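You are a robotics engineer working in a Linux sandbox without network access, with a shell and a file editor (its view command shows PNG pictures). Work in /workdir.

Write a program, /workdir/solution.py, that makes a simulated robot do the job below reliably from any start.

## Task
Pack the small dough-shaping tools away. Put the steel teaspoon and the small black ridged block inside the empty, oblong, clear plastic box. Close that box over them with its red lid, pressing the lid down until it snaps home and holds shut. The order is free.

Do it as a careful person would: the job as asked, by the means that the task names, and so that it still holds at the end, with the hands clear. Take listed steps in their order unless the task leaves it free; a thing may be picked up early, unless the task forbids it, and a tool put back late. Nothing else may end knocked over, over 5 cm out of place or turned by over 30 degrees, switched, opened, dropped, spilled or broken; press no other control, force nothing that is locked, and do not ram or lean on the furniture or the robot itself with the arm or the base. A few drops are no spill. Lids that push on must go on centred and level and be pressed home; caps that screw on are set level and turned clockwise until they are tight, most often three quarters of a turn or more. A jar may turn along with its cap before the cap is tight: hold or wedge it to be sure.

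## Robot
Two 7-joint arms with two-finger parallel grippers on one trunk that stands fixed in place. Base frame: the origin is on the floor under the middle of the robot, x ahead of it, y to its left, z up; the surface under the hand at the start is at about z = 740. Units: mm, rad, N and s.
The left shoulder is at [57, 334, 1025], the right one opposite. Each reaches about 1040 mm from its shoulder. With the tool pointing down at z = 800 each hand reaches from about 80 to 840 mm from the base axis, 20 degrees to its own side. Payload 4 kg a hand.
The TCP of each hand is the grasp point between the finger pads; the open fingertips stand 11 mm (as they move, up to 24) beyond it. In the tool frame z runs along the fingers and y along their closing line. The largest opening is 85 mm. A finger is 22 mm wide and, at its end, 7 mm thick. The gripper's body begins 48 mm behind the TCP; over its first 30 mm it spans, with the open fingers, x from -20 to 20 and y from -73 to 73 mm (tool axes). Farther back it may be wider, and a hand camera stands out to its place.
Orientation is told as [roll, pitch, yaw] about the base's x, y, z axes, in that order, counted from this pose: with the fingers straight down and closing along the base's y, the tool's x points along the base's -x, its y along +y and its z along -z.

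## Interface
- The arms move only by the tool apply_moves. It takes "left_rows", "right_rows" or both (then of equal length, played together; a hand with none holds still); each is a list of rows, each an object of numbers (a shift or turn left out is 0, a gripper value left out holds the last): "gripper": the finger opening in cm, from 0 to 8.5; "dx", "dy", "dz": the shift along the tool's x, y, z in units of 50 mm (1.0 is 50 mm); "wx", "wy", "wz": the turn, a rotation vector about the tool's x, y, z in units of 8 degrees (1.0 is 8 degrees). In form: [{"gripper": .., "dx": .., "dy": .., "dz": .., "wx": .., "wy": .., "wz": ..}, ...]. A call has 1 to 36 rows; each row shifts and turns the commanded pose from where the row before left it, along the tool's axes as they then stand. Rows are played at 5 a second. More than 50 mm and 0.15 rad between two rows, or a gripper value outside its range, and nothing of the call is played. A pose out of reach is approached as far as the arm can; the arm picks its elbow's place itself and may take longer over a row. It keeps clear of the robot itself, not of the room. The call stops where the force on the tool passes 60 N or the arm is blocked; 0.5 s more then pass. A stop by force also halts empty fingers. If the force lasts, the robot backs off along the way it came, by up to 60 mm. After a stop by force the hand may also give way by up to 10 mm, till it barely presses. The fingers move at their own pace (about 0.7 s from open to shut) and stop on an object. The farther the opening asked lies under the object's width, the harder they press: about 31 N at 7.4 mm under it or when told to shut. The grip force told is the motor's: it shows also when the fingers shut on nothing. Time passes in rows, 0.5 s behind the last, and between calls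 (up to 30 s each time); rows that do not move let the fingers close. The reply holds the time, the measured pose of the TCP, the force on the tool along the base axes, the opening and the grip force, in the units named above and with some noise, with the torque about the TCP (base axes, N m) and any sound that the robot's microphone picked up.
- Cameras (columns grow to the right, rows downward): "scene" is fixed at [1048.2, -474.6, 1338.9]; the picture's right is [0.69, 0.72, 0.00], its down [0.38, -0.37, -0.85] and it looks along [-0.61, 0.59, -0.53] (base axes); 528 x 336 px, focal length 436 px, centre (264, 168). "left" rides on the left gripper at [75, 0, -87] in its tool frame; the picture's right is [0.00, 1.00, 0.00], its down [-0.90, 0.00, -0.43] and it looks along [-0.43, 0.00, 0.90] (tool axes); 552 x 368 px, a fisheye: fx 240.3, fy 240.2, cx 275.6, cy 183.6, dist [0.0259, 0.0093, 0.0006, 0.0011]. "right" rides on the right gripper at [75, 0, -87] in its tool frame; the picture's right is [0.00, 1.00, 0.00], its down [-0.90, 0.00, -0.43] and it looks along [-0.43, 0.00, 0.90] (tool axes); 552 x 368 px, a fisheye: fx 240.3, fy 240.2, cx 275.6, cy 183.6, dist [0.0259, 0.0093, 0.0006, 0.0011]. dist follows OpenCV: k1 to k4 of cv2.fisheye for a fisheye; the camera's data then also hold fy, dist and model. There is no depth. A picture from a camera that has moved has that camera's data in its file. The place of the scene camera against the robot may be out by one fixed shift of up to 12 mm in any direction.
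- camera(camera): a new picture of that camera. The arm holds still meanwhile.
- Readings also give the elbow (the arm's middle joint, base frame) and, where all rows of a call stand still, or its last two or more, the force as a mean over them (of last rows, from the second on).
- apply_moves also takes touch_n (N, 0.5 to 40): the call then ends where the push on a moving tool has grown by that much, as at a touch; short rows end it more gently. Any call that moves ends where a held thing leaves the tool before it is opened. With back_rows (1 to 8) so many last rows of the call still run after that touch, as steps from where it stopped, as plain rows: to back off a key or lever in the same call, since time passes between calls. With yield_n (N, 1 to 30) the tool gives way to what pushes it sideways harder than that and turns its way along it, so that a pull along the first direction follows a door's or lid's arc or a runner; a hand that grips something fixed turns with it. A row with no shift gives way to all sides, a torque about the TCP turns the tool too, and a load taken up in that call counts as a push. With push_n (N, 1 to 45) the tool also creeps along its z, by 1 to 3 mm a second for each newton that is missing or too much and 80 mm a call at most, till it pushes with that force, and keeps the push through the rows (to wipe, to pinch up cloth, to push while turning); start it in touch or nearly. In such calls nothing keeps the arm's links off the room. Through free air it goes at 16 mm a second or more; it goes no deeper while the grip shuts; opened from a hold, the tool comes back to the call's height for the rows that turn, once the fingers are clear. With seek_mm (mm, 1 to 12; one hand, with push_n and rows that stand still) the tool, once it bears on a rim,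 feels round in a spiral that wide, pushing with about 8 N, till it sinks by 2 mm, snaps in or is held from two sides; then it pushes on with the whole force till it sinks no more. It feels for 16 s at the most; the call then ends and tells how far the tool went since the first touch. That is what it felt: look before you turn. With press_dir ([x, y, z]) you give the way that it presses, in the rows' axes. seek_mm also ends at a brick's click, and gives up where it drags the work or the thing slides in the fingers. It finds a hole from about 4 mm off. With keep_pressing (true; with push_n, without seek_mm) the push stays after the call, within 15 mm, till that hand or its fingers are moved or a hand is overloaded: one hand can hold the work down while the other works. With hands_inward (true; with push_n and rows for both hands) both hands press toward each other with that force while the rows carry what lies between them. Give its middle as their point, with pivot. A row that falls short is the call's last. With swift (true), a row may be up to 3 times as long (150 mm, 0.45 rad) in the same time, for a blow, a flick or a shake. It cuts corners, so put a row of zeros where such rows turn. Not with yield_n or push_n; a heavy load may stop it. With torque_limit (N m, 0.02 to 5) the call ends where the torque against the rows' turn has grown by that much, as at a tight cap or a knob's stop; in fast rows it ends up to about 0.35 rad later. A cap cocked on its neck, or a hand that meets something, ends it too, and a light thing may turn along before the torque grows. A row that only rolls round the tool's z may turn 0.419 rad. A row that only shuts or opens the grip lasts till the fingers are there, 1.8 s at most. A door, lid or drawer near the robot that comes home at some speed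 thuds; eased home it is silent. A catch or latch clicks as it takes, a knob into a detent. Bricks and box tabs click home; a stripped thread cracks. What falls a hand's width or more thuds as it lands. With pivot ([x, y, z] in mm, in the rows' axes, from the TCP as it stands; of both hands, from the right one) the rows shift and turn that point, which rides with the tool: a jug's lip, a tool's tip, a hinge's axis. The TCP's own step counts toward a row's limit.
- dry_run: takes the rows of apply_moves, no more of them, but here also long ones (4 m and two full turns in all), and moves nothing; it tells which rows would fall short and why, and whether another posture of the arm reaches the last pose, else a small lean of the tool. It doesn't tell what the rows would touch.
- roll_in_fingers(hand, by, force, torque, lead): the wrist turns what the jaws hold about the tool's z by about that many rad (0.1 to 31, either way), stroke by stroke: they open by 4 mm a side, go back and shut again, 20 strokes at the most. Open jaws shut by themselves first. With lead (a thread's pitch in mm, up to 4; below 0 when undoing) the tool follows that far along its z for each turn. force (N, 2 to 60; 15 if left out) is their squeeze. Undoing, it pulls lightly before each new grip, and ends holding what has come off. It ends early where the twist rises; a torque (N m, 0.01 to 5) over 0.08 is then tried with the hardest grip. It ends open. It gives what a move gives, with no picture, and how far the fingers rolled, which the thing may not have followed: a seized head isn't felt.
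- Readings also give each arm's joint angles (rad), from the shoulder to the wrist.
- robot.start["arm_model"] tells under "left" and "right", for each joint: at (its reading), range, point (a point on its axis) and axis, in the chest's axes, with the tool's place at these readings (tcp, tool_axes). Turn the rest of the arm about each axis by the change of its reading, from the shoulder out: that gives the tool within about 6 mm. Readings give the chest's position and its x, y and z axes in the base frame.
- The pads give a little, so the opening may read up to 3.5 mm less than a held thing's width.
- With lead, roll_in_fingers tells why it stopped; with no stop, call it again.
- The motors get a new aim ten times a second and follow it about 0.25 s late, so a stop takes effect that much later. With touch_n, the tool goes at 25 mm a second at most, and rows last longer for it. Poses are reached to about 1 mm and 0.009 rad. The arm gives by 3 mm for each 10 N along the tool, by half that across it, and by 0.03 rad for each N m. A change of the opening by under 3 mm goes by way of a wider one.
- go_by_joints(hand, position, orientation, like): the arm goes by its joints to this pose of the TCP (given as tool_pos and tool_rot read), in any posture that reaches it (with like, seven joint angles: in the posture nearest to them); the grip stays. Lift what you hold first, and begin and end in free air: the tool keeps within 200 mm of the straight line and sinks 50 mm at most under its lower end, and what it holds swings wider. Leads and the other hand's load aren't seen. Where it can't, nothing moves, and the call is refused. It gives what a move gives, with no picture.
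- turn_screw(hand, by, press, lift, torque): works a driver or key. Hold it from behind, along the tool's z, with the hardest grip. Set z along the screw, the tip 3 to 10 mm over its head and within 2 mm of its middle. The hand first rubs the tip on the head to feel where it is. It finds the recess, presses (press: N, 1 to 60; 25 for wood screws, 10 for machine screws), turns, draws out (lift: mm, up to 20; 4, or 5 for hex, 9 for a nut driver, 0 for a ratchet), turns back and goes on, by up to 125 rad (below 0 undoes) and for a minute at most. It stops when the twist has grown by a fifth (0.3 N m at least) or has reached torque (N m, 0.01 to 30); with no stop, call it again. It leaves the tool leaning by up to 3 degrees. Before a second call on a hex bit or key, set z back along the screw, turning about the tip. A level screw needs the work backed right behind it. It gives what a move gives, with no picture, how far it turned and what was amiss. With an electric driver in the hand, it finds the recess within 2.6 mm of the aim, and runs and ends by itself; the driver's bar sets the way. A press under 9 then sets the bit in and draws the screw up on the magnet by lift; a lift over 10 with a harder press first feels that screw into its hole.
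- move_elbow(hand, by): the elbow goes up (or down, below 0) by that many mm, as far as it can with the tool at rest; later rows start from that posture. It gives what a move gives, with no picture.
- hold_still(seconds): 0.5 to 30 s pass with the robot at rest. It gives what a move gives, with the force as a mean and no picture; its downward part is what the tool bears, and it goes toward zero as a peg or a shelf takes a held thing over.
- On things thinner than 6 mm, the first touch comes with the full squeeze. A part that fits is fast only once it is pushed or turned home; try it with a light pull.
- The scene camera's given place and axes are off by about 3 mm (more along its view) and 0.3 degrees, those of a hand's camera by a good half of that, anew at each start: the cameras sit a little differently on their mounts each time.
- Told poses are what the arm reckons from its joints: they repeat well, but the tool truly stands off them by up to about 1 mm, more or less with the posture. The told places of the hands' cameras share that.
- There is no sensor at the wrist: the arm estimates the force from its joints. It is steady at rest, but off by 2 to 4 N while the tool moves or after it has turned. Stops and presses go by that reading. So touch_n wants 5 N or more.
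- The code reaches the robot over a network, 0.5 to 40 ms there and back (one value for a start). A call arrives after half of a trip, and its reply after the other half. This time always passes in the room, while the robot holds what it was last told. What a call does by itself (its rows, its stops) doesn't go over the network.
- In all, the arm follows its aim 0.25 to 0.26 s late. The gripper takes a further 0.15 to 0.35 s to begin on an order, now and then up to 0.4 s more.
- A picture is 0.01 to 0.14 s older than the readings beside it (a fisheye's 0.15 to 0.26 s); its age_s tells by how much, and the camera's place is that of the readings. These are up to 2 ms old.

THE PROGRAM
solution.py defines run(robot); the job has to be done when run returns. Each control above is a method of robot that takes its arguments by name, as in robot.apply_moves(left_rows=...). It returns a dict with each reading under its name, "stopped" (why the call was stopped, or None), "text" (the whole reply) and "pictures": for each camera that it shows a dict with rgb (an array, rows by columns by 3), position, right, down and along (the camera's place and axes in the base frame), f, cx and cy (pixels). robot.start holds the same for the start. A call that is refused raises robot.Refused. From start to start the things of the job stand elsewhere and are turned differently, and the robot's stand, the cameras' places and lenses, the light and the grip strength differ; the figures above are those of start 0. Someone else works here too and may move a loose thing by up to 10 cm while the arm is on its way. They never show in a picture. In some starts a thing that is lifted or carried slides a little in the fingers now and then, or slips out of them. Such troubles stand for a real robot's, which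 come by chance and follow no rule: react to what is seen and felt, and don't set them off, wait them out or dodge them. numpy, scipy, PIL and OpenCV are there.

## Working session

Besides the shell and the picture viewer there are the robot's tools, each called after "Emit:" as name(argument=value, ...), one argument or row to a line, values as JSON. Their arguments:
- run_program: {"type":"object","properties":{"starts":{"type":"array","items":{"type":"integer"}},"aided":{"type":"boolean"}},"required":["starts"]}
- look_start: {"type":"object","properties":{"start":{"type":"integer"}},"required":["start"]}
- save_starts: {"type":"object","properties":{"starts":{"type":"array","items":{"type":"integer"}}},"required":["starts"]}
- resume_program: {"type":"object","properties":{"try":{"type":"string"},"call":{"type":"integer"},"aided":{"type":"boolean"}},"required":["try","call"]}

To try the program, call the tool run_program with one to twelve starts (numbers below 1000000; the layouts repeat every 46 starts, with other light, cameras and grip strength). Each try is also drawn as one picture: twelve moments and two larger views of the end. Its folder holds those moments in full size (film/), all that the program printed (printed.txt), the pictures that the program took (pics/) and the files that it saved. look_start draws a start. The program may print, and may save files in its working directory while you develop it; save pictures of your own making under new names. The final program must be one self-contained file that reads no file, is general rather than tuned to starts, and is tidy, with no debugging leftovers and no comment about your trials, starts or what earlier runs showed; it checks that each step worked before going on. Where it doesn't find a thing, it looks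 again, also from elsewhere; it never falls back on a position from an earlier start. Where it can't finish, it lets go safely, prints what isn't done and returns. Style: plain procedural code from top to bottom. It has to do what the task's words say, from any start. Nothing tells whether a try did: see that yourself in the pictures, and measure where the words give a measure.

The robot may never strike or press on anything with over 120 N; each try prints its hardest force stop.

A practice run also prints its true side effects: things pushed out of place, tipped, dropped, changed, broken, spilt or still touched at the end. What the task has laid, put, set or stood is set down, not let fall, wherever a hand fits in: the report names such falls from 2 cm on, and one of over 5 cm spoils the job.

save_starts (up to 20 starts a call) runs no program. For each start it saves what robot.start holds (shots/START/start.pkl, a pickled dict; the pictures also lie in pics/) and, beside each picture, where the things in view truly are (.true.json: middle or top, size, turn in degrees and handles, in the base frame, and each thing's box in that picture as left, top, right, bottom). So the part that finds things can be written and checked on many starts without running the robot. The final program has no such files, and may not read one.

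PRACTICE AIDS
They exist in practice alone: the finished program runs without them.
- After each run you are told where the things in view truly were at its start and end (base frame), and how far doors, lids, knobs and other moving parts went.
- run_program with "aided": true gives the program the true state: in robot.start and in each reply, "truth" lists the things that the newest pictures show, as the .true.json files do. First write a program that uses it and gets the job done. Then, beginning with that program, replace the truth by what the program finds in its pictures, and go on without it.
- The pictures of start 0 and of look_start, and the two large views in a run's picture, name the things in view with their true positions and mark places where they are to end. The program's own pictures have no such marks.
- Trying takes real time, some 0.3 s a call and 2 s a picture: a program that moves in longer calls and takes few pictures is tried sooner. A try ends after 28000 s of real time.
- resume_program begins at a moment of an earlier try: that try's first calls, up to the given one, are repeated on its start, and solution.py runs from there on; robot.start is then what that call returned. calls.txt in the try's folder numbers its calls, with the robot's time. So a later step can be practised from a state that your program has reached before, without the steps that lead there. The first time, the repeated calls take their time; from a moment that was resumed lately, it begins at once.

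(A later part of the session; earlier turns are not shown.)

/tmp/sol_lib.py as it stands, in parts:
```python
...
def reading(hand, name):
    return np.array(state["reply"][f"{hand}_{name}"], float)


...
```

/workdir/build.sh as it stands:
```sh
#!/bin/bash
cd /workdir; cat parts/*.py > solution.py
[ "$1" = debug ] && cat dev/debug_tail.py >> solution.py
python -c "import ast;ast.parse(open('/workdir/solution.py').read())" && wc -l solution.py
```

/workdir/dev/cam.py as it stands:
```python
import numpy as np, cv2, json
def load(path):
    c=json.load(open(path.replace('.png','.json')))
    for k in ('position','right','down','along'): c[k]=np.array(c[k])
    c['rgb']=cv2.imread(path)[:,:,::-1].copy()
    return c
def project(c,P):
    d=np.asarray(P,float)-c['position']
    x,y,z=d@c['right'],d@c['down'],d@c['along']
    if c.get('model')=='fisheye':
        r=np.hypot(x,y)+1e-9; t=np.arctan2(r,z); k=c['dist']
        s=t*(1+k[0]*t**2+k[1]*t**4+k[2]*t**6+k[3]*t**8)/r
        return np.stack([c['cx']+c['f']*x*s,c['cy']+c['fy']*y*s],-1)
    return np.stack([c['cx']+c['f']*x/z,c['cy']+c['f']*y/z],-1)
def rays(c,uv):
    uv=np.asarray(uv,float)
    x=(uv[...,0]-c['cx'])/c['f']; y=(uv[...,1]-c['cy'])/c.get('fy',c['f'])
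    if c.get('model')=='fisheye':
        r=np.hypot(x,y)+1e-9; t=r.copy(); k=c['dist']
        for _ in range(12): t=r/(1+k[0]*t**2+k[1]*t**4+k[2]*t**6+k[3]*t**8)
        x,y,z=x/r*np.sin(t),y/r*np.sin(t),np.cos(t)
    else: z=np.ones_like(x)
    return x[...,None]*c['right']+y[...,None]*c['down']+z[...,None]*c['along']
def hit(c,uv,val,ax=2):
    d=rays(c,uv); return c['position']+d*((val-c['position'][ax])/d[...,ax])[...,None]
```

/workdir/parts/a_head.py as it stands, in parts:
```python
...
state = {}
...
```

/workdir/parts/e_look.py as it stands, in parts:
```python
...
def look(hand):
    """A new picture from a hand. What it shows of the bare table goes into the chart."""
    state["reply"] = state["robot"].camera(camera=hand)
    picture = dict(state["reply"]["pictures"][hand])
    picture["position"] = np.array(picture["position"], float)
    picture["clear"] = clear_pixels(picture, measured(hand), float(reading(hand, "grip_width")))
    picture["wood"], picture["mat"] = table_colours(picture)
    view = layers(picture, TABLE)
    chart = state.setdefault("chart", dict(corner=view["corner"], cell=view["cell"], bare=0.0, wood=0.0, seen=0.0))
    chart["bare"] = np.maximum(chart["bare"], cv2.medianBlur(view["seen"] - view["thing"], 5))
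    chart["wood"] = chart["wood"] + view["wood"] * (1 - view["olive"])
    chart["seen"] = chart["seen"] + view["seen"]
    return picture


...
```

```bash
cd /workdir && cat parts/f_plan.py parts/g_task.py
```

```text
# ---------------------------------------------------------------- planning

def footprint(kind, pose, margin=0.0):
    length, width, radius = SHAPE[kind]
    points = outline(length + 2 * margin, width + 2 * margin, radius + margin, 40)[0]
    return pose[0] + points @ turn(UP * yaw_of(pose))[:, :2].T


def gap(kind, pose, points):
    """How far points lie outside a thing's footprint (below 0: inside it)."""
    length, width, radius = SHAPE[kind]
    local = np.abs((points - pose[0]) @ turn(UP * yaw_of(pose))[:, :2]) - [length / 2 - radius, width / 2 - radius]
    return np.linalg.norm(np.maximum(local, 0), axis=-1) + np.minimum(local.max(-1), 0) - radius


def collides(pose, opening, things, margin=3.0):
    """Would the gripper touch one of these things? It may reach into the box."""
    points = pose[0] + gripper_points(opening) @ pose[1].T
    for kind, place in things.items():
        low = points[points[:, 2] < place[0][2] + TOP[kind] - HEIGHT[kind] + margin]
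        distance = gap(kind, place, low)
        if kind == "box":
            distance = np.maximum(distance, -distance - 4 - 0.14 * (RIM - low[:, 2]))
        if np.any(distance < margin):
            return True
    return False


def lid_is_on():
    return state["things"]["lid"][0][2] > RIM - 15


def others(kind):
    """The things that stand apart from this one."""
    together = {kind, "box"} if kind == "lid" and lid_is_on() else {kind}
    return {name: pose for name, pose in state["things"].items() if name not in together}


def distance_from(hand, pose):
    return np.hypot(*(pose[0] - shoulder(hand))[:2])


def nearest_hand(kind):
    return min(HANDS, key=lambda hand: distance_from(hand, state["things"][kind]))


def pinch_pose(kind, pose, pitch, flip, ground):
    """The fingers on the block's ends or across the spoon's handle, their tips just above the ground."""
    azimuth = yaw_of(pose) + np.pi * flip + (np.pi / 2 if kind == "block" else 0.0)
    axes = tool_axes(azimuth, pitch, azimuth)
    tips = np.r_[pose[0][:2], ground + 1.5 + 11 * abs(np.sin(pitch))]
    return tips - tip_length(GRIP[kind][1]) * axes[:, 2], axes


def taking_pose(hand, kind, pitch, flip):
    pose = pinch_pose(kind, state["things"][kind], pitch, flip, TABLE)
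    return pose if reachable(hand, pose) and not collides(pose, GRIP[kind][0], others(kind)) else None


def laying_pose(hand, kind, pitch, flip):
    """The most upright pose that lays the block on the box's floor or the spoon on the block, or None."""
    box = state["things"]["box"]
    if kind == "block":
        ground, leans = FLOOR, (0.0, 0.09, 0.17, 0.25)
        shifts = [(0, 0, 0), (0, 8, 0), (0, -8, 0), (12, 0, 0), (-12, 0, 0)]
    else:
        ground, leans, shifts = FLOOR + 13, (0.0, 0.09, 0.17), [(0, 0, 1), (0, 0, 4), (0, 0, 7)]
    position, axes = pinch_pose(kind, box, pitch, flip, ground)
    tips = position + tip_length(GRIP[kind][1]) * axes[:, 2]
    for lean, shift in itertools.product(leans, shifts):
        swing = turn(np.cross(heading(bearing(hand, box[0])), UP) * lean)
        pose = tips + swing @ (position - tips) + box[1] @ shift + UP * 20 * lean, swing @ axes
        if reachable(hand, raised(pose, RIM + 5 - ground)) and not collides(pose, GRIP[kind][2], {"box": box}):
            return pose
    return None


def packing_plan(kind):
    """The easiest (hand, pitch, flip on the table, flip in the box) to pack a thing, or None."""
    plans = []
    for hand, pitch, flip, box_flip in itertools.product(HANDS, PITCHES, (0, 1), (0, 1)):
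        poses = taking_pose(hand, kind, pitch, flip), laying_pose(hand, kind, pitch, box_flip)
        if None not in poses:
            level = pinch_pose(kind, state["things"]["box"], pitch, box_flip, FLOOR)
            lean = Rotation.from_matrix(level[1].T @ poses[1][1]).magnitude()
            cost = abs(pitch) + 2 * lean + 0.05 * sum(abs(wrist_roll(hand, pose)) for pose in poses)
            plans.append((cost, hand, pitch, flip, box_flip))
    return min(plans)[1:] if plans else None


def tab_pose(lid, distance):
    """The hand square to the lid, at that distance from its middle on the tab's side."""
    return lid[0] + lid[1] @ [-distance, 0, 10], lid[1] @ np.diag([1.0, -1.0, -1.0])


def can_take_lid(hand, lid, spare=0.0):
    poses = [tab_pose(lid, 87), tab_pose(lid, 106)]
    return (all(reachable(hand, raised(pose, 20), spare) for pose in poses)
            and not any(collides(pose, 60.0, others("lid"), 3 + spare) for pose in poses))


def hook_poses(direction):
    """The lid goes down nose up before the box, hooks its near end and swings level over it."""
    hook = LID_IN_HAND + [-82, 0, 8.5]
    stages = [(-22, 25, 22), (-22, -4, 22)] + [(2 + 4 * s, -4 - 2.5 * s, 22 * (1 - s)) for s in np.linspace(0, 1, 11)]
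    poses = []
    for ahead, height, tilt in stages:
        axes = tool_axes(direction, np.radians(tilt), direction)
        poses.append((state["things"]["box"][0] + heading(direction) * (ahead - 81) + UP * height - axes @ hook, axes))
    return poses


def hook_direction(hand):
    """The way along the box in which this hand can put the lid on, or None."""
    box = state["things"]["box"]
    direction = yaw_of(box) + np.pi * (np.cos(yaw_of(box) - bearing(hand, box[0])) < 0)
    return direction if reachable(hand, hook_poses(direction)[-1]) else None


def hands_for(kind):
    """The hands that can bring a thing into or onto the box where it stands."""
    if kind == "lid":
        return [hand for hand in HANDS if hook_direction(hand) is not None]
    return [hand for hand in HANDS
            if any(laying_pose(hand, kind, pitch, flip) for pitch in PITCHES for flip in (0, 1))]


def path_is_free(kind, shift):
    """Can a thing slide that far over bare table without touching another?"""
    edge = footprint(kind, state["things"][kind], 6.0)
    path = np.concatenate([edge + shift * s for s in np.linspace(0, 1, 2 + int(np.linalg.norm(shift) / 15))])
    for name, pose in others(kind).items():
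        if gap(name, pose, path).min() < min(8.0, gap(name, pose, edge).min() - 0.5):
            return False
    for name, pose in state["things"].items():
        path = path[gap(name, pose, path) > 25]
    chart = state["chart"]
    return np.sum(ndimage.map_coordinates(chart["bare"], ((path[:, :2] - chart["corner"]) / chart["cell"]).T,
                                          order=1) < 0.3) <= 4


def pressing_plan(kind, shift):
    """The most upright (hand, pose, opening) to press on a thing and slide it that far, or None."""
    centre, axes = state["things"][kind]
    trailing = -shift / max(np.linalg.norm(shift), 1.0)
    point, opening, aheads = {
        "block": (centre + 6 * UP, 0.0, [0]),
        "spoon": (centre + 46 * axes[:, 0] - 4 * UP, 0.0, [0]),
        "lid": (centre + 5.5 * UP + 18 * trailing * lid_is_on(), 40.0 * shift.any(), [0]),
        "box": (np.r_[centre[:2], FLOOR], 0.0, [0, 10, 20, 32, 45])}[kind]
    tips = block_points((-11, -opening / 2 - 8, tip_length(opening)), (11, opening / 2 + 8, tip_length(opening)), 99)
    steps = np.linspace(0, 1, 2 + int(np.linalg.norm(shift) / 25))
    for lean, hand, aside in itertools.product(np.radians(np.arange(0, 58, 4)), HANDS, (0, 0.4, -0.4)):
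        towards = bearing(hand, point) + aside
        across = towards + wrap(2 * (yaw_of((centre, axes)) + np.pi / 2 - towards)) / 2
        tool = tool_axes(across if kind == "box" else towards, lean, towards)
        corners = tips @ tool.T
        lowest = corners[corners[:, 2] < corners[:, 2].min() + 1].mean(0)
        for ahead in aheads:
            position = point + ahead * heading(towards) - lowest
            if (all(reachable(hand, (position + shift * s + UP * 30, tool)) for s in (0, 1))
                    and not (kind == "box" and collides((position, tool), opening, {"box": (centre, axes)}))
                    and not any(collides((position + shift * s, tool), opening, others(kind)) for s in steps)):
                return hand, (position, tool), opening
    return None


def shift_to_where(kind, suits):
    """The shortest slide to a place that suits; if none is free, one that leads nearer to such a place."""
    centre, axes = state["things"][kind]
    nearest = near_edge() + 20 + centre[0] - footprint(kind, (centre, axes))[:, 0].min()
    shifts = [np.array([x, y, centre[2]]) - centre for x in np.arange(nearest, 900, 20) for y in range(-300, 481, 20)]
    shifts = sorted((shift for shift in shifts if np.linalg.norm(shift) > 15), key=np.linalg.norm)
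    goals = list(itertools.islice((shift for shift in shifts if suits((centre + shift, axes))), 150))
    detours = sorted((shift for shift in shifts if goals and np.linalg.norm(shift) > 60),
                     key=lambda shift: np.linalg.norm(shift - goals[0]))
    for shift in goals + detours[:300] if pressing_plan(kind, np.zeros(3)) else []:
        if path_is_free(kind, shift) and pressing_plan(kind, shift):
            return shift
    raise Setback(f"the {kind} can't be drawn nearer")


# ---------------------------------------------------------------- the job

def touch(kind, shift):
    """Set the fingertips on a thing. Returns the hand, and its pose there."""
    plan = pressing_plan(kind, shift)
    if plan is None:
        raise Setback(f"no hand gets at the {kind}")
    hand, pose, opening = plan
    travel(hand, within_reach(hand, raised(pose, max(40.0, 845 - pose[0][2]))))
    set_opening(hand, opening)
    height = touch_down(hand, pose, 20, 10)
    if height is None:
        raise Setback(f"the fingertips missed the {kind}")
    return hand, pose, height


def slide(kind, shift):
    """Press on a thing with the fingertips and slide it over the table. Returns how far it went."""
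    before = state["things"][kind]
    hand, pose, height = touch(kind, shift)
    pressed = raised(pose, height - 4)
    move(hand, [pressed], step=4.0)
    move(hand, [(pressed[0] + shift, pressed[1])], step=8.0)
    state["things"][kind] = before[0] + shift, before[1]
    rise(hand)
    look_closely(hand, kind)
    return (state["things"][kind][0] - before[0]) * [1, 1, 0]


def draw_nearer(kind, suits):
    """Slide a thing to a place that suits. Returns how far it went."""
    if not look_closely(nearest_hand(kind), kind):
        return np.zeros(3)
    return slide(kind, shift_to_where(kind, suits))


def box_is_in_reach():
    """If the hands can't bring all that is left to the box, it is drawn nearer instead."""
    def suits(box):
        return (min(distance_from(hand, box) for hand in HANDS) < 700
                and all(gap("box", box, footprint(name, pose)).min() > 30 for name, pose in others("box").items()))

    if all(hands_for(kind) for kind in others("box")):
        return True
    state["box shift"] += draw_nearer("box", suits)
    return False


def grip(hand, kind, pose):
    set_opening(hand, 0.0)
    state["held"] = hand, kind, pose
    check_hold()


def check_hold():
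    hand, kind, _ = state["held"]
    width = float(reading(hand, "grip_width"))
    low, high = {"block": (54, 64), "spoon": (1.5, 12), "lid": (46, 53)}[kind]
    if not low < width < high:
        raise Setback(f"the {kind} is not in the grip, which reads {width:.1f} mm")


def let_go():
    """Set down what a hand holds where it came from, and raise the hands."""
    if state["held"]:
        hand, kind, pose = state["held"]
        state["held"] = None
        if reading(hand, "grip_width") > 1.5 and np.linalg.norm(state["aim"][hand][0] - pose[0]) > 5:
            rise(hand)
            travel(hand, within_reach(hand, raised(pose, 70)), step=25.0)
            touch_down(hand, pose, 30)
        set_opening(hand, min(OPEN, float(reading(hand, "grip_width")) + 10))
    for hand in HANDS:
        if state["aim"][hand][0][2] < 835:
            rise(hand)


def hover_over_box(hand, kind, pitch, flip):
    """Carry a thing over the box and look at the box from there. Returns the pose that lays it in."""
    for _ in range(4):
        pose = laying_pose(hand, kind, pitch, flip)
        if pose is None:
            raise Setback("the box is out of reach")
        travel(hand, within_reach(hand, (np.r_[pose[0][:2], 850.0], pose[1])), height=845.0, step=25.0)
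        check_hold()
        before, found = state["things"]["box"], spot("box", look(hand))
        if found is None:
            move(hand, [within_reach(hand, raised(state["aim"][hand], 110))], step=25.0)
            found = spot("box", look(hand))
            if found is None:
                raise Setback("the box is not where it was")
        state["things"]["box"] = found
        pose = laying_pose(hand, kind, pitch, flip)
        if pose is not None and apart(before, found) < 20:
            return pose
    raise Setback("the box's place stays unsure")


def pack(kind):
    """One round at getting the block or the spoon into the box; True once it lies there."""
    if not box_is_in_reach():
        return False
    plan = packing_plan(kind)
    if plan is None:
        hands = hands_for(kind)
        draw_nearer(kind, lambda pose: min(distance_from(hand, pose) for hand in hands) < 690 and all(
            gap(name, place, pose[0]) > 95 for name, place in others(kind).items()))
        return False
    hand, pitch, flip, box_flip = plan
    steady = look_closely(hand, kind, swing_and_azimuth(taking_pose(hand, kind, pitch, flip)[1])[1])
    pose = taking_pose(hand, kind, pitch, flip)
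    if not steady or pose is None:
        return False
    wide, _, loose = GRIP[kind]
    travel(hand, within_reach(hand, raised(pose, 80)), height=845.0)
    set_opening(hand, wide)
    if (touch_down(hand, pose, 22) or 0) > 3:
        raise Setback(f"the fingers landed on the {kind}")
    grip(hand, kind, pose)
    rise(hand)
    pose = hover_over_box(hand, kind, pitch, box_flip)
    height = touch_down(hand, pose, 62 if kind == "block" else 50, 4)
    check_hold()
    if (height or 0) > 18:
        raise Setback(f"the {kind} did not go down into the box")
    set_opening(hand, loose)
    state["held"] = None
    rise(hand)
    del state["things"][kind]
    look_closely(hand, "box")
    return True


def take_lid(hand):
    """Square the lid by a push on its tab, then pinch the tab's side edges."""
    lid = state["things"]["lid"]
    travel(hand, within_reach(hand, raised(tab_pose(lid, 106), 80)), height=850.0)
    set_opening(hand, 40.0)
    if touch_down(hand, tab_pose(lid, 106), 25) is not None:
        raise Setback("the fingers met something beside the lid")
    move(hand, [tab_pose(lid, 91), tab_pose(lid, 93)], step=2.5)
    set_opening(hand, 60.0)
    move(hand, [tab_pose(lid, 87.5)], step=2.0)
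    grip(hand, "lid", tab_pose(lid, 87.5))
    move(hand, [raised(tab_pose(lid, 87.5), 20)], step=5.0)


def lay_lid():
    """Take the lid from the table and hook it onto the box."""
    things = state["things"]
    if not box_is_in_reach():
        return
    hands = hands_for("lid")
    able = [hand for hand in hands if can_take_lid(hand, things["lid"])]
    if not able:
        draw_nearer("lid", lambda lid: any(can_take_lid(hand, lid, 12) for hand in hands))
        return
    hand = able[-1]
    measure(hand, "box")
    measure(hand, "lid")
    direction = hook_direction(hand)
    if direction is None or not can_take_lid(hand, things["lid"]):
        return
    take_lid(hand)
    poses = hook_poses(direction)
    aside = heading(direction + np.pi / 2) * 150
    views = [within_reach(hand, (np.r_[(poses[-1][0] + side)[:2], 865.0], poses[-1][1])) for side in (aside, -aside)]
    travel(hand, max(views, key=lambda view: abs((view[0] - poses[-1][0]) @ aside) - 15 * np.linalg.norm(
        view[0] - things["lid"][0])), height=865.0, step=25.0)
    check_hold()
    spot("box", look(hand))
    travel(hand, raised(poses[0], 25), height=865.0, step=25.0)
    move(hand, poses[:1], step=15.0)
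    move(hand, poses[1:2], step=8.0)
    move(hand, poses[2:], step=3.0)
    check_hold()
    set_opening(hand, 60.0)
    state["held"] = None
    move(hand, [(poses[-1][0] - 12 * heading(direction), poses[-1][1])], step=4.0)
    rise(hand)
    things["lid"] = things["box"][0] + 7 * heading(direction), turn(UP * direction)


def shut_box():
    """One round at shutting the box; True once the lid has snapped home."""
    if not lid_is_on():
        lay_lid()
        return False
    if not look_closely(nearest_hand("lid"), "lid") or not lid_is_on():
        return False
    hand, pose, height = touch("lid", np.zeros(3))
    for depth in (8, 14, 20, 26):
        follow(hand, [raised(pose, height - depth)], step=3.0)
        if "snap" in state["reply"]["text"]:
            rise(hand)
            return True
    rise(hand)
    raise Setback("the lid did not snap")


def return_box():
    """One round at sliding the shut box back to where it stood; True once it is there."""
    distance = np.linalg.norm(state["box shift"])
    if distance < 25:
        return True
    if look_closely(nearest_hand("lid"), "lid"):
        state["box shift"] += slide("lid", -state["box shift"] * (1 - 10 / distance))
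    return False


def run(robot):
    chest = np.array(robot.start["chest position"])
    state.update({"robot": robot, "reply": robot.start, "things": {}, "held": None, "box shift": np.zeros(3),
                  "busy": set(HANDS), "opening": dict.fromkeys(HANDS, OPEN),
                  "shoulder": {hand: chest + robot.start["arm_model"][hand]["point"][1] for hand in HANDS}})
    state["aim"] = {hand: measured(hand) for hand in HANDS}
    steps = [("finding the things", lambda: survey(["box", "lid", "spoon", "block"])),
             ("putting the block in the box", lambda: pack("block")),
             ("putting the spoon in the box", lambda: pack("spoon")),
             ("shutting the box", shut_box),
             ("sliding the box back", return_box)]
    for name, step in steps:
        for _ in range(8):
            try:
                if step():
                    break
            except Setback as setback:
                print(f"While {name}: {setback}")
                let_go()
        else:
            print("Not done:", name)
            break
    for hand in list(state["busy"]):
        rest(hand)
```

```bash
cd /workdir; cat dev/debug_tail.py dev/t_plan.py dev/data.py
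```

```text
# ================================================================ DEBUG WRAPPER
import json, time, pickle
np.set_printoptions(precision=1, suppress=True, linewidth=200)
_N = {'block': 'small ridged block', 'spoon': 'teaspoon', 'lid': 'lid', 'box': 'food box'}
_T = {}; _LOG = []
def _truth(r):
    for t in r.get('truth') or []:
        if 'centre' in t: _T[t['name']] = t
def _err(kind, pose):
    t = _T.get(_N[kind])
    if pose is None or t is None: return f"{kind} None (true {t and t['centre']})"
    m = 360 if kind in ('spoon', 'lid') else 180
    return f"{kind} at {pose[0]} yaw {np.degrees(yaw_of(pose)):.0f} err {(pose[0]-t['centre'])[:2]} {(np.degrees(yaw_of(pose))-t['yaw']+m/2)%m-m/2:.1f} truez {t['centre'][2]} tilt {t['tilt']}"
class _R:
    def __init__(s, r): s.r = r; s.start = r.start; s.Refused = r.Refused; s.n = 0; _truth(r.start)
    def __getattr__(s, name):
        f = getattr(s.r, name)
        def g(**kw):
            s.n += 1
            r = f(**kw); _truth(r)
            heard = [l for l in r['text'].split('\n') if 'heard' in l or 'sound' in l]
            h = 'left' if 'left_rows' in kw else 'right'
            if r['stopped'] or heard: print(f"      #{s.n} t={r.get('clock')} {h} stop={str(r['stopped'])[:110]} {heard} F={r[h+'_contact_force']} w={r[h+'_grip_width']}")
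            if name == 'camera':
                h = kw['camera']
                _LOG.append(dict(n=s.n, hand=h, truth=dict(_T), pos=r.get(h+'_tool_pos'), rot=r.get(h+'_tool_rot'), width=r.get(h+'_grip_width'), held=state['held'] and state['held'][1], things={k: [v[0].tolist(), v[1].tolist()] for k, v in state['things'].items()}))
                json.dump(_LOG, open('log.json', 'w'))
            return r
        return g
def _wrap(name, after):
    f = globals()[name]
    def g(*a, **k):
        r = f(*a, **k); after(r, *a, **k); return r
    globals()[name] = g
def _p(*a): print(f"  #{state['robot'].n}", *a)
_wrap('survey', lambda r, kinds: [_p('survey', _err(k, state['things'][k])) for k in kinds] + [_p('edge', near_edge())])
_wrap('spot', lambda r, kind, p: _p('spot', _err(kind, r)))
_wrap('measure', lambda r, hand, kind: _p('MEASURE', hand, _err(kind, state['things'][kind])))
_wrap('packing_plan', lambda r, kind: _p('plan', kind, r))
_wrap('shift_to_where', lambda r, kind, s: _p('shift', kind, r))
_wrap('slide', lambda r, kind, s: _p('slid', kind, s, '->', r))
_wrap('touch', lambda r, kind, s: _p('touch', kind, r[0], 'lean %.0f' % np.degrees(np.arccos(min(1,-r[1][1][2, 2]))), 'height %.1f' % r[2]))
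_wrap('touch_down', lambda r, hand, *a: _p('touch_down', r, 'z %.1f' % measured(hand)[0][2], 'w', reading(hand, 'grip_width')))
_wrap('grip', lambda r, hand, kind, p: _p('grip', hand, kind, reading(hand, 'grip_width')))
_run = run
def run(robot):
    t0 = time.process_time()
    _run(_R(robot))
    print('END clock', state['reply'].get('clock'), 'calls', state['robot'].n, 'cpu %.0f' % (time.process_time() - t0))
import sys,time,pickle; sys.path.insert(0,'/workdir/dev')
from data import *
L=lib()
np.set_printoptions(precision=0,suppress=True)
N={'block':'small ridged block','spoon':'teaspoon','lid':'lid','box':'food box'}
LID={int(r.split('start')[-1]):json.load(open(r+'/log.json'))[-1]['truth']['lid'] for r in runs()}
for s in range(30):
    T={}
    for c in ['scene','left','right']:
        for t in json.load(open(f'/workdir/shots/{s}/pics/000_{c}.true.json'))['things']:
            if 'centre' in t: T[t['name']]=t
    T.setdefault('lid',LID.get(s,dict(centre=[780,-220,753],yaw=-90)))
    th={k:(np.r_[T[n]['centre'][:2],L.HEIGHT[k]],L.turn(L.UP*np.radians(T[n]['yaw']))@L.turn([0,0.055*(k=='lid'),0])) for k,n in N.items()}
    L.state.update(things=th,shoulder={'left':np.array([60,335,1025.]),'right':np.array([60,-335,1025.])},chart=dict(corner=np.array([420,-480.]),cell=2.0,bare=np.ones((350,600))))
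    edge=th['lid'][0][0]-200
    L.near_edge=lambda: edge
    out=[]
    def draw(kind,suits):
        sh=L.shift_to_where(kind,suits); p=L.pressing_plan(kind,sh)
        out.append(f"<{kind} {sh[:2]} {p[0][0]} lean{np.degrees(np.arccos(min(1,-p[1][1][2,2]))):.0f}>")
        th[kind]=th[kind][0]+sh,th[kind][1]; return sh
    L.draw_nearer=draw; L.state['box shift']=np.zeros(3)
    t0=time.time()
    try:
        for kind in ('block','spoon'):
            for _ in range(6):
                if not L.box_is_in_reach(): continue
                p=L.packing_plan(kind)
                if p:
                    lp=L.laying_pose(p[0],kind,p[1],p[3]); lv=L.pinch_pose(kind,th['box'],p[1],p[3],744)
                    out.append(f"{kind}:{p[0][0]} p{p[1]} l{L.Rotation.from_matrix(lv[1].T@lp[1]).magnitude():.2f}"); del th[kind]; break
                hands=L.hands_for(kind)
                draw(kind, lambda pose: min(L.distance_from(hand, pose) for hand in hands) < 690 and all(L.gap(name, place, pose[0]) > 95 for name, place in L.others(kind).items()))
            else: out.append('FAIL')
        for _ in range(4):
            hands=L.hands_for('lid'); able=[h for h in hands if L.can_take_lid(h,th['lid'])]
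            if able: out.append('lid:'+able[-1][0]); break
            draw('lid',lambda lid: any(L.can_take_lid(hand, lid, 12) for hand in hands))
    except L.Setback as e: out.append('SETBACK '+str(e))
    print(s,' '.join(out),'%.1fs'%(time.time()-t0))
import sys,glob,json,os,numpy as np,cv2
sys.path.insert(0,'/workdir/dev')
from cam import load
def lib():
    src=''.join(open(f).read() for f in sorted(glob.glob('/workdir/parts/*.py')))
    open('/tmp/sol_lib.py','w').write(src)
    sys.path.insert(0,'/tmp')
    import importlib, sol_lib
    importlib.reload(sol_lib)
    return sol_lib
def runs():
    return sorted(glob.glob('/workdir/runs/01[234]_start*'),key=lambda p:int(p.split('start')[-1]))
def pics(run):
    log=json.load(open(run+'/log.json'))
    fs=[f for f in sorted(glob.glob(run+'/pics/*.png')) if '/000_' not in f]
    out=[]
    for e,f in zip(log,fs):
        p=load(f); p['file']=f; p['tag']=e['tag']; p['hand']=e['hand']; p['truth']=log[-1]['truth']; p['truth_now']=e['truth']
        p['pose']=(np.array(e['tool'][0]),np.array(e['tool'][1]))
        out.append(p)
    return out
```

```bash
cd /workdir && ./build.sh debug && python dev/t_plan.py
```

```text
1022 solution.py
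0 block:l p0.0 l0.00 spoon:l p0.0 l0.00 lid:r 0.2s
1 block:l p0.0 l0.00 spoon:l p0.0 l0.00 lid:r 0.1s
2 block:r p0.35 l0.00 <spoon [-77.  -5.] l lean8> spoon:l p0.0 l0.00 lid:r 0.2s
3 <box [-87.  15.] l lean16> <block [-181.  330.] l lean48> block:l p0.0 l0.00 <spoon [-230.  124.] l lean32> spoon:l p0.0 l0.00 <lid [-91.  50.] r lean0> lid:l 1.2s
4 block:l p0.35 l0.00 spoon:l p0.0 l0.00 <lid [-131.  150.] r lean4> lid:l 0.3s
5 block:l p0.17 l0.00 spoon:l p0.17 l0.00 <lid [-51.   0.] r lean8> lid:r 0.3s
6 <block [-192.   18.] l lean32> block:l p0.0 l0.00 spoon:l p0.17 l0.00 lid:r 0.3s
7 block:l p0.17 l0.00 spoon:l p0.0 l0.00 lid:r 0.1s
8 block:l p0.0 l0.00 spoon:l p0.17 l0.00 <lid [-71.  60.] r lean0> lid:l 0.3s
9 SETBACK the box can't be drawn nearer 0.2s
10 <box [-168.  -48.] l lean28> block:l p0.0 l0.00 <spoon [ 5. 42.] l lean0> spoon:l p0.0 l0.00 lid:r 0.4s
11 block:l p0.35 l0.00 spoon:l p0.0 l0.17 <lid [ 89. 130.] r lean24> <lid [-20. 140.] r lean28> <lid [-100.  200.] l lean28> lid:l 0.8s
12 block:l p0.35 l0.00 spoon:l p0.35 l0.00 <lid [-11.  80.] r lean8> <lid [  0. -80.] r lean8> <lid [ 0. 80.] r lean8> <lid [  0. -80.] r lean8> 0.4s
13 <block [-284.  116.] l lean56> block:l p0.17 l0.09 <spoon [ -83. -379.] l lean0> spoon:r p0.0 l0.17 lid:r 0.3s
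14 <block [-161.  -23.] l lean24> block:l p0.0 l0.00 spoon:l p0.0 l0.00 lid:r 0.3s
15 <block [-176.  -61.] l lean28> block:l p0.0 l0.00 spoon:l p0.0 l0.00 <lid [-131.  100.] r lean8> lid:l 0.4s
16 <block [-242. -232.] l lean32> block:l p0.0 l0.00 <spoon [-39.  65.] l lean4> spoon:l p0.0 l0.00 <lid [-111.  110.] r lean0> lid:l 0.8s
17 <block [-160.  133.] l lean24> block:l p0.17 l0.09 spoon:l p0.0 l0.17 <lid [-131.  100.] r lean8> lid:l 0.4s
18 block:r p0.0 l0.00 spoon:l p0.35 l0.00 lid:r 0.1s
19 <block [-233.  152.] l lean48> block:l p0.0 l0.00 spoon:l p0.0 l0.00 lid:r 0.2s
20 block:l p0.0 l0.00 spoon:l p0.0 l0.00 lid:r 0.2s
21 block:l p0.17 l0.00 spoon:l p0.0 l0.00 lid:r 0.1s
22 <block [-229.   94.] l lean32> block:l p0.0 l0.00 spoon:l p0.0 l0.00 <lid [-71.  70.] r lean0> lid:l 1.4s
23 block:l p0.0 l0.00 spoon:l p0.35 l0.00 <lid [-71.  70.] r lean0> lid:l 0.5s
24 block:l p0.17 l0.00 spoon:l p0.17 l0.00 <lid [-71.  60.] r lean0> lid:l 0.6s
25 SETBACK the box can't be drawn nearer 0.5s
26 <box [-48.  23.] l lean8> block:l p0.0 l0.00 spoon:l p0.0 l0.00 <lid [-131.  100.] r lean8> lid:l 0.6s
27 <block [-117.   19.] l lean20> block:l p0.0 l0.17 <spoon [-108.   35.] l lean24> spoon:l p0.17 l0.00 <lid [-51. -40.] r lean8> lid:r 0.9s
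28 block:l p0.35 l0.00 spoon:l p0.0 l0.00 <lid [-131.  150.] r lean4> lid:l 0.4s
29 SETBACK the box can't be drawn nearer 0.4s
```

Emit:
run_program(
  starts=[0],
  aided=true,
)

```text
start 0: the program crashed; ended at 12 s after 3 calls; force stops 0; side effects: none; picture: runs/016_start0/film.png
truly, at the start (base frame, mm): teaspoon middle [714.0, 323.0, 747.0], turned -166.0 degrees; food box top [695.0, 55.0, 744.0], turned 147.0 degrees; small ridged block middle [591.0, 205.0, 746.0], turned 74.0 degrees; food box middle [695.0, 55.0, 770.0], turned 147.0 degrees; lid middle [680.0, -220.0, 753.0], turned -90.0 degrees
truly, at the end (base frame, mm): teaspoon middle [714.0, 323.0, 747.0], turned -166.0 degrees; food box top [695.0, 55.0, 744.0], turned 147.0 degrees; small ridged block middle [591.0, 205.0, 746.0], turned 74.0 degrees; food box middle [695.0, 55.0, 770.0], turned 147.0 degrees; lid middle [680.0, -220.0, 753.0], turned -90.0 degrees
Traceback (most recent call last):
  File "solution.py", line 1021, in run
    _run(_R(robot))
    ~~~~^^^^^^^^^^^
  File "solution.py", line 962, in run
    if step():
       ~~~~^^
  File "solution.py", line 954, in <lambda>
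    steps = [("finding the things", lambda: survey(["box", "lid", "spoon", "block"])),
                                            ~~~~~~^^^^^^^^^^^^^^^^^^^^^^^^^^^^^^^^^^
  File "solution.py", line 1006, in g
    r = f(*a, **k); after(r, *a, **k); return r
  File "solution.py", line 501, in survey
    picture = look(hand)
  File "solution.py", line 475, in look
    picture["clear"] = clear_pixels(picture, measured(hand), float(reading(hand, "grip_width")))
                                             ~~~~~~~~^^^^^^
  File "solution.py", line 150, in measured
    axes = Rotation.from_euler("xyz", reading(hand, "tool_rot")).as_matrix() @ TOOL_DOWN
                                      ~~~~~~~^^^^^^^^^^^^^^^^^^
  File "solution.py", line 146, in reading
    return np.array(state["reply"][f"{hand}_{name}"], float)
                    ~~~~~~~~~~~~~~^^^^^^^^^^^^^^^^^^
KeyError: 'right_tool_rot'
```

```bash
cd /workdir && python - <<'E'
import re
p='parts/e_look.py'; s=open(p).read()
s=s.replace('''    state["reply"] = state["robot"].camera(camera=hand)
    picture = dict(state["reply"]["pictures"][hand])
''','''    picture = dict(state["robot"].camera(camera=hand)["pictures"][hand])
''')
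open(p,'w').write(s)
p='dev/debug_tail.py'; s=open(p).read()
s=s.replace("pos=r.get(h+'_tool_pos'), rot=r.get(h+'_tool_rot'), width=r.get(h+'_grip_width')","pos=list(reading(h,'tool_pos')), rot=list(reading(h,'tool_rot')), width=float(reading(h,'grip_width'))")
s=s.replace("""            heard = [l""","""            if s.n < 4: print(name, list(r.keys()), {k: list(v.keys()) for k, v in (r.get('pictures') or {}).items()})
            heard = [l""")
s=s.replace("if r['stopped'] or heard:","if r.get('stopped') or heard:")
open(p,'w').write(s)
E
./build.sh debug; cat dev/base.py | head -80
```

```text
1022 solution.py
import numpy as np, cv2, pickle
from scipy.spatial.transform import Rotation as Rot
np.set_printoptions(precision=1, suppress=True, linewidth=200)
R0 = np.diag([-1.0, 1.0, -1.0])
S = {}

def rot(yaw=0.0, pitch=0.0, roll=0.0):
    return Rot.from_euler('xyz', [roll, pitch, yaw]).as_matrix() @ R0

def pose(hand):
    r = S['r']
    a = r[hand + '_tool_rot']
    return np.array(r[hand + '_tool_pos'], float), rot(a[2], a[1], a[0])

def begin(robot):
    S['robot'] = robot; S['r'] = robot.start
    for h in ('left','right'): S[h] = pose(h)

def rows_to(p0, Ra, p1, Rb, step=45.0, turn=0.14, grip=None):
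    rv = Rot.from_matrix(Ra.T @ Rb).as_rotvec()
    n = int(max(1, np.ceil(np.linalg.norm(p1 - p0) / step), np.ceil(np.linalg.norm(rv) / turn)))
    rows = []
    for i in range(n):
        Ri = Ra @ Rot.from_rotvec(rv * i / n).as_matrix()
        d = Ri.T @ (p1 - p0) / n / 50
        w = rv / n / np.radians(8)
        row = dict(dx=d[0], dy=d[1], dz=d[2], wx=w[0], wy=w[1], wz=w[2])
        row = {k: float(v) for k, v in row.items()}
        if grip is not None: row['gripper'] = grip / 10
        rows.append(row)
    return rows

def move(hand, p1, Rb=None, step=45.0, grip=None, quiet=False, **kw):
    p0, Ra = S[hand]
    p1 = np.array(p1, float)
    if Rb is None: Rb = Ra
    rows = rows_to(p0, Ra, p1, Rb, step, grip=grip)
    for i in range(0, len(rows), 36):
        S['r'] = S['robot'].apply_moves(**{hand + '_rows': rows[i:i + 36]}, **kw)
        if S['r']['stopped']: break
    p, R = pose(hand)
    S[hand] = (p, R) if S['r']['stopped'] else (p1, Rb)
    snd = [l for l in S['r']['text'].split('\n') if 'sound' in l or 'heard' in l]
    if not quiet or snd: print('move', hand, p1, '->', p - p1, 'ang', 1000 * Rot.from_matrix(R @ Rb.T).as_rotvec(), str(S['r']['stopped'])[:20], S['r'][hand+'_contact_force'], S['r'][hand+'_grip_width'], snd)
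    return S['r']

def grip(hand, mm):
    S['r'] = S['robot'].apply_moves(**{hand + '_rows': [dict(gripper=mm / 10)]})
    print('grip', hand, mm, '->', S['r'][hand + '_grip_width'], S['r'][hand + '_grasp_force'], S['r'][hand+'_contact_force'], S['r']['stopped'])

def truth(name, cam='scene'):
    r = S['robot'].camera(camera=cam)
    for t in r['truth']:
        if t['name'] == name and 'centre' in t:
            print('   truth', name, t['centre'], t['yaw'], t['tilt'], t['foot_top_z'])
            return t
def Rz(a): return Rot.from_rotvec([0,0,a]).as_matrix()

def path(hand, poses, step=45., turn=0.14, **kw):
    p0, Ra = S[hand]; rows=[]
    for p1,Rb in poses:
        rows += rows_to(p0,Ra,p1,Rb,step,turn); p0,Ra=p1,Rb
    for i in range(0, len(rows), 36):
        S['r'] = S['robot'].apply_moves(**{hand + '_rows': rows[i:i + 36]}, **kw)
        if S['r']['stopped']: print('STOP',S['r']['stopped']); break
    S[hand] = pose(hand) if S['r']['stopped'] else (p0, Ra)
    return S['r']
def things(cam):
    r=S['robot'].camera(camera=cam)
    return {t['name']:t for t in r['truth'] if 'centre' in t}
```

Emit:
run_program(
  starts=[0],
  aided=true,
)

```text
start 0: the program crashed; ended at 88 s after 45 calls; force stops 0; side effects: none; picture: runs/017_start0/film.png
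truly, at the start (base frame, mm): teaspoon middle [714.0, 323.0, 747.0], turned -166.0 degrees; food box top [695.0, 55.0, 744.0], turned 147.0 degrees; small ridged block middle [591.0, 205.0, 746.0], turned 74.0 degrees; food box middle [695.0, 55.0, 770.0], turned 147.0 degrees; lid middle [680.0, -220.0, 753.0], turned -90.0 degrees
truly, at the end (base frame, mm): teaspoon middle [773.0, 253.0, 747.0], turned -178.0 degrees; food box top [695.0, 55.0, 744.0], turned 147.0 degrees; small ridged block middle [703.0, 53.0, 750.0], turned 148.0 degrees; food box middle [695.0, 55.0, 770.0], turned 147.0 degrees; salt bag middle [969.0, 342.0, 756.0], turned -80.0 degrees; salt bag middle [987.0, 245.0, 756.0], turned -62.0 degrees; sugar bag middle [966.0, 492.0, 766.0], turned -70.0 degrees; lid middle [680.0, -220.0, 753.0], turned -90.0 degrees
nded pose now l [] F=[1.2, 0.8, -0.9] w=60.0
  #26 touch_down 0.1807727854402401 z 764.7 w 60.0
  #31 spot box at [695.8  53.6 801. ] yaw 147 err [ 0.8 -1.4] 0.4 truez 770.0 tilt 0
  #31 plan spoon ('left', 0.0, 1, 1)
  #33 spot spoon at [712.7 320.9 747. ] yaw -167 err [-1.3 -2.1] -1.0 truez 747.0 tilt 0
  #37 touch_down None z 765.1 w 35.9
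  #38 grip left spoon 6.5
  #41 spot box at [708.5  44.6 801. ] yaw 147 err [ 13.5 -10.4] 0.5 truez 770.0 tilt 0
      #43 t=82.8 left stop=stopped in row 8 (left hand): the force on the tool changed by as much as was asked; the commanded pose now li [] F=[-1.0, -0.6, 1.2] w=6.5
  #43 touch_down 26.053311511614197 z 814.7 w 6.5
While putting the spoon in the box: the spoon did not go down into the box
      #45 t=87.8 left stop=stopped in row 14 (left hand): the held thing left the tool; the commanded pose is now the measured one [] F=[0.6, 1.6, -0.3] w=0.0
Traceback (most recent call last):
  File "solution.py", line 961, in run
    if step():
       ~~~~^^
  File "solution.py", line 955, in <lambda>
    ("putting the spoon in the box", lambda: pack("spoon")),
                                             ~~~~^^^^^^^^^
  File "solution.py", line 861, in pack
    raise Setback(f"the {kind} did not go down into the box")
<run_path>.Setback: the spoon did not go down into the box

During handling of the above exception, another exception occurred:

Traceback (most recent call last):
  File "solution.py", line 1021, in run
    _run(_R(robot))
    ~~~~^^^^^^^^^^^
  File "solution.py", line 965, in run
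    let_go()
    ~~~~~~^^
  File "solution.py", line 806, in let_go
    travel(hand, within_reach(hand, raised(pose, 70)), step=25.0)
    ~~~~~~^^^^^^^^^^^^^^^^^^^^^^^^^^^^^^^^^^^^^^^^^^^^^^^^^^^^^^^
  File "solution.py", line 251, in travel
    go_over(hand, goal, height, step)
    ~~~~~~~^^^^^^^^^^^^^^^^^^^^^^^^^^
  File "solution.py", line 232, in go_over
    move(hand, way + [goal], step=step + 5)
    ~~~~^^^^^^^^^^^^^^^^^^^^^^^^^^^^^^^^^^^
  File "solution.py", line 184, in move
    raise Setback(f"the {hand} hand stopped short: {stopped or 'out of reach'}")
<run_path>.Setback: the left hand stopped short: stopped in row 14 (left hand): the held thing left the tool; the commanded pose is now the measured one
```

```bash
cd /workdir && ls runs/ | tail -3; cat runs/018_start0/printed.txt 2>/dev/null || cat runs/017_start0/printed.txt; ls runs/017_start0/pics; cat runs/017_start0/calls.txt | tail -30
```

```text
015_start3
016_start0
017_start0
apply_moves ['stopped', 'text', 'clock', 'left_tool_pos', 'left_tool_rot', 'left_contact_force', 'left_moment', 'left_grip_width', 'left_grasp_force', 'left_joint angles', 'left_elbow', 'right_tool_pos', 'right_tool_rot', 'right_contact_force', 'right_moment', 'right_grip_width', 'right_grasp_force', 'right_joint angles', 'right_elbow', "left joints allow a turn about the tool's z of", 'chest position', 'chest axes', 'truth', 'pictures'] {}
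apply_moves ['stopped', 'text', 'clock', 'left_tool_pos', 'left_tool_rot', 'left_contact_force', 'left_moment', 'left_grip_width', 'left_grasp_force', 'left_joint angles', 'left_elbow', 'right_tool_pos', 'right_tool_rot', 'right_contact_force', 'right_moment', 'right_grip_width', 'right_grasp_force', 'right_joint angles', 'right_elbow', "right joints allow a turn about the tool's z of", 'chest position', 'chest axes', 'truth', 'pictures'] {}
camera ['stopped', 'text', 'taken', 'truth', 'pictures'] {'right': ['position', 'right', 'down', 'along', 'f', 'cx', 'cy', 'fy', 'dist', 'model', 'age_s', 'rgb']}
  #14 survey box at [697.1  56.3 801. ] yaw 147 err [2.1 1.3] 0.2 truez 770.0 tilt 0
  #14 survey lid at [ 680.9 -217.3  753. ] yaw -90 err [0.9 2.7] 0.1 truez 753.0 tilt 3
  #14 survey spoon at [713.1 321.6 747. ] yaw -169 err [-0.9 -1.4] -2.6 truez 747.0 tilt 0
  #14 survey block at [592.4 201.3 747. ] yaw 71 err [ 1.4 -3.7] -3.4 truez 746.0 tilt 0
  #14 edge 502.0
  #14 plan block ('left', 0.0, 1, 1)
  #16 spot block at [590.8 204.4 747. ] yaw 75 err [-0.2 -0.6] 1.0 truez 746.0 tilt 0
  #20 touch_down None z 759.7 w 80.4
  #21 grip left block 60.0
  #24 spot box at [698.7  56.7 801. ] yaw 147 err [3.7 1.7] 0.2 truez 770.0 tilt 0
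      #26 t=58.3 left stop=stopped in row 17 (left hand): the force on the tool changed by as much as was asked; the commanded pose now l [] F=[1.2, 0.8, -0.9] w=60.0
  #26 touch_down 0.1807727854402401 z 764.7 w 60.0
  #31 spot box at [695.8  53.6 801. ] yaw 147 err [ 0.8 -1.4] 0.4 truez 770.0 tilt 0
  #31 plan spoon ('left', 0.0, 1, 1)
  #33 spot spoon at [712.7 320.9 747. ] yaw -167 err [-1.3 -2.1] -1.0 truez 747.0 tilt 0
  #37 touch_down None z 765.1 w 35.9
  #38 grip left spoon 6.5
  #41 spot box at [708.5  44.6 801. ] yaw 147 err [ 13.5 -10.4] 0.5 truez 770.0 tilt 0
      #43 t=82.8 left stop=stopped in row 8 (left hand): the force on the tool changed by as much as was asked; the commanded pose now li [] F=[-1.0, -0.6, 1.2] w=6.5
  #43 touch_down 26.053311511614197 z 814.7 w 6.5
While putting the spoon in the box: the spoon did not go down into the box
      #45 t=87.8 left stop=stopped in row 14 (left hand): the held thing left the tool; the commanded pose is now the measured one [] F=[0.6, 1.6, -0.3] w=0.0
Traceback (most recent call last):
  File "solution.py", line 961, in run
    if step():
       ~~~~^^
  File "solution.py", line 955, in <lambda>
    ("putting the spoon in the box", lambda: pack("spoon")),
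                                             ~~~~^^^^^^^^^
  File "solution.py", line 861, in pack
    raise Setback(f"the {kind} did not go down into the box")
<run_path>.Setback: the spoon did not go down into the box

During handling of the above exception, another exception occurred:

Traceback (most recent call last):
  File "solution.py", line 1021, in run
    _run(_R(robot))
    ~~~~^^^^^^^^^^^
  File "solution.py", line 965, in run
    let_go()
    ~~~~~~^^
  File "solution.py", line 806, in let_go
    travel(hand, within_reach(hand, raised(pose, 70)), step=25.0)
    ~~~~~~^^^^^^^^^^^^^^^^^^^^^^^^^^^^^^^^^^^^^^^^^^^^^^^^^^^^^^^
  File "solution.py", line 251, in travel
    go_over(hand, goal, height, step)
    ~~~~~~~^^^^^^^^^^^^^^^^^^^^^^^^^^
  File "solution.py", line 232, in go_over
    move(hand, way + [goal], step=step + 5)
    ~~~~^^^^^^^^^^^^^^^^^^^^^^^^^^^^^^^^^^^
  File "solution.py", line 184, in move
    raise Setback(f"the {hand} hand stopped short: {stopped or 'out of reach'}")
<run_path>.Setback: the left hand stopped short: stopped in row 14 (left hand): the held thing left the tool; the commanded pose is now the measured one
000_left.json
000_left.png
000_right.json
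000_right.png
000_scene.json
000_scene.png
005_right.json
005_right.png
007_right.json
007_right.png
010_right.json
010_right.png
014_left.json
014_left.png
017_left.json
017_left.png
019_left.json
019_left.png
022_left.json
022_left.png
032_left.json
032_left.png
041_left.json
041_left.png
043_left.json
043_left.png
053_left.json
053_left.png
16 41.0 s camera
17 42.3 s apply_moves
18 43.7 s apply_moves
19 44.8 s apply_moves
20 46.5 s apply_moves
21 48.3 s apply_moves
22 49.8 s apply_moves
23 52.8 s apply_moves
24 52.8 s camera
25 54.1 s apply_moves
26 58.3 s apply_moves
27 59.4 s apply_moves
28 60.9 s apply_moves
29 64.0 s apply_moves
30 65.1 s apply_moves
31 65.2 s camera
32 68.0 s apply_moves
33 68.0 s camera
34 69.3 s apply_moves
35 70.6 s apply_moves
36 71.7 s apply_moves
37 73.4 s apply_moves
38 74.7 s apply_moves
39 76.3 s apply_moves
40 79.4 s apply_moves
41 79.4 s camera
42 80.6 s apply_moves
43 82.8 s apply_moves
44 84.3 s apply_moves
45 87.8 s apply_moves
```

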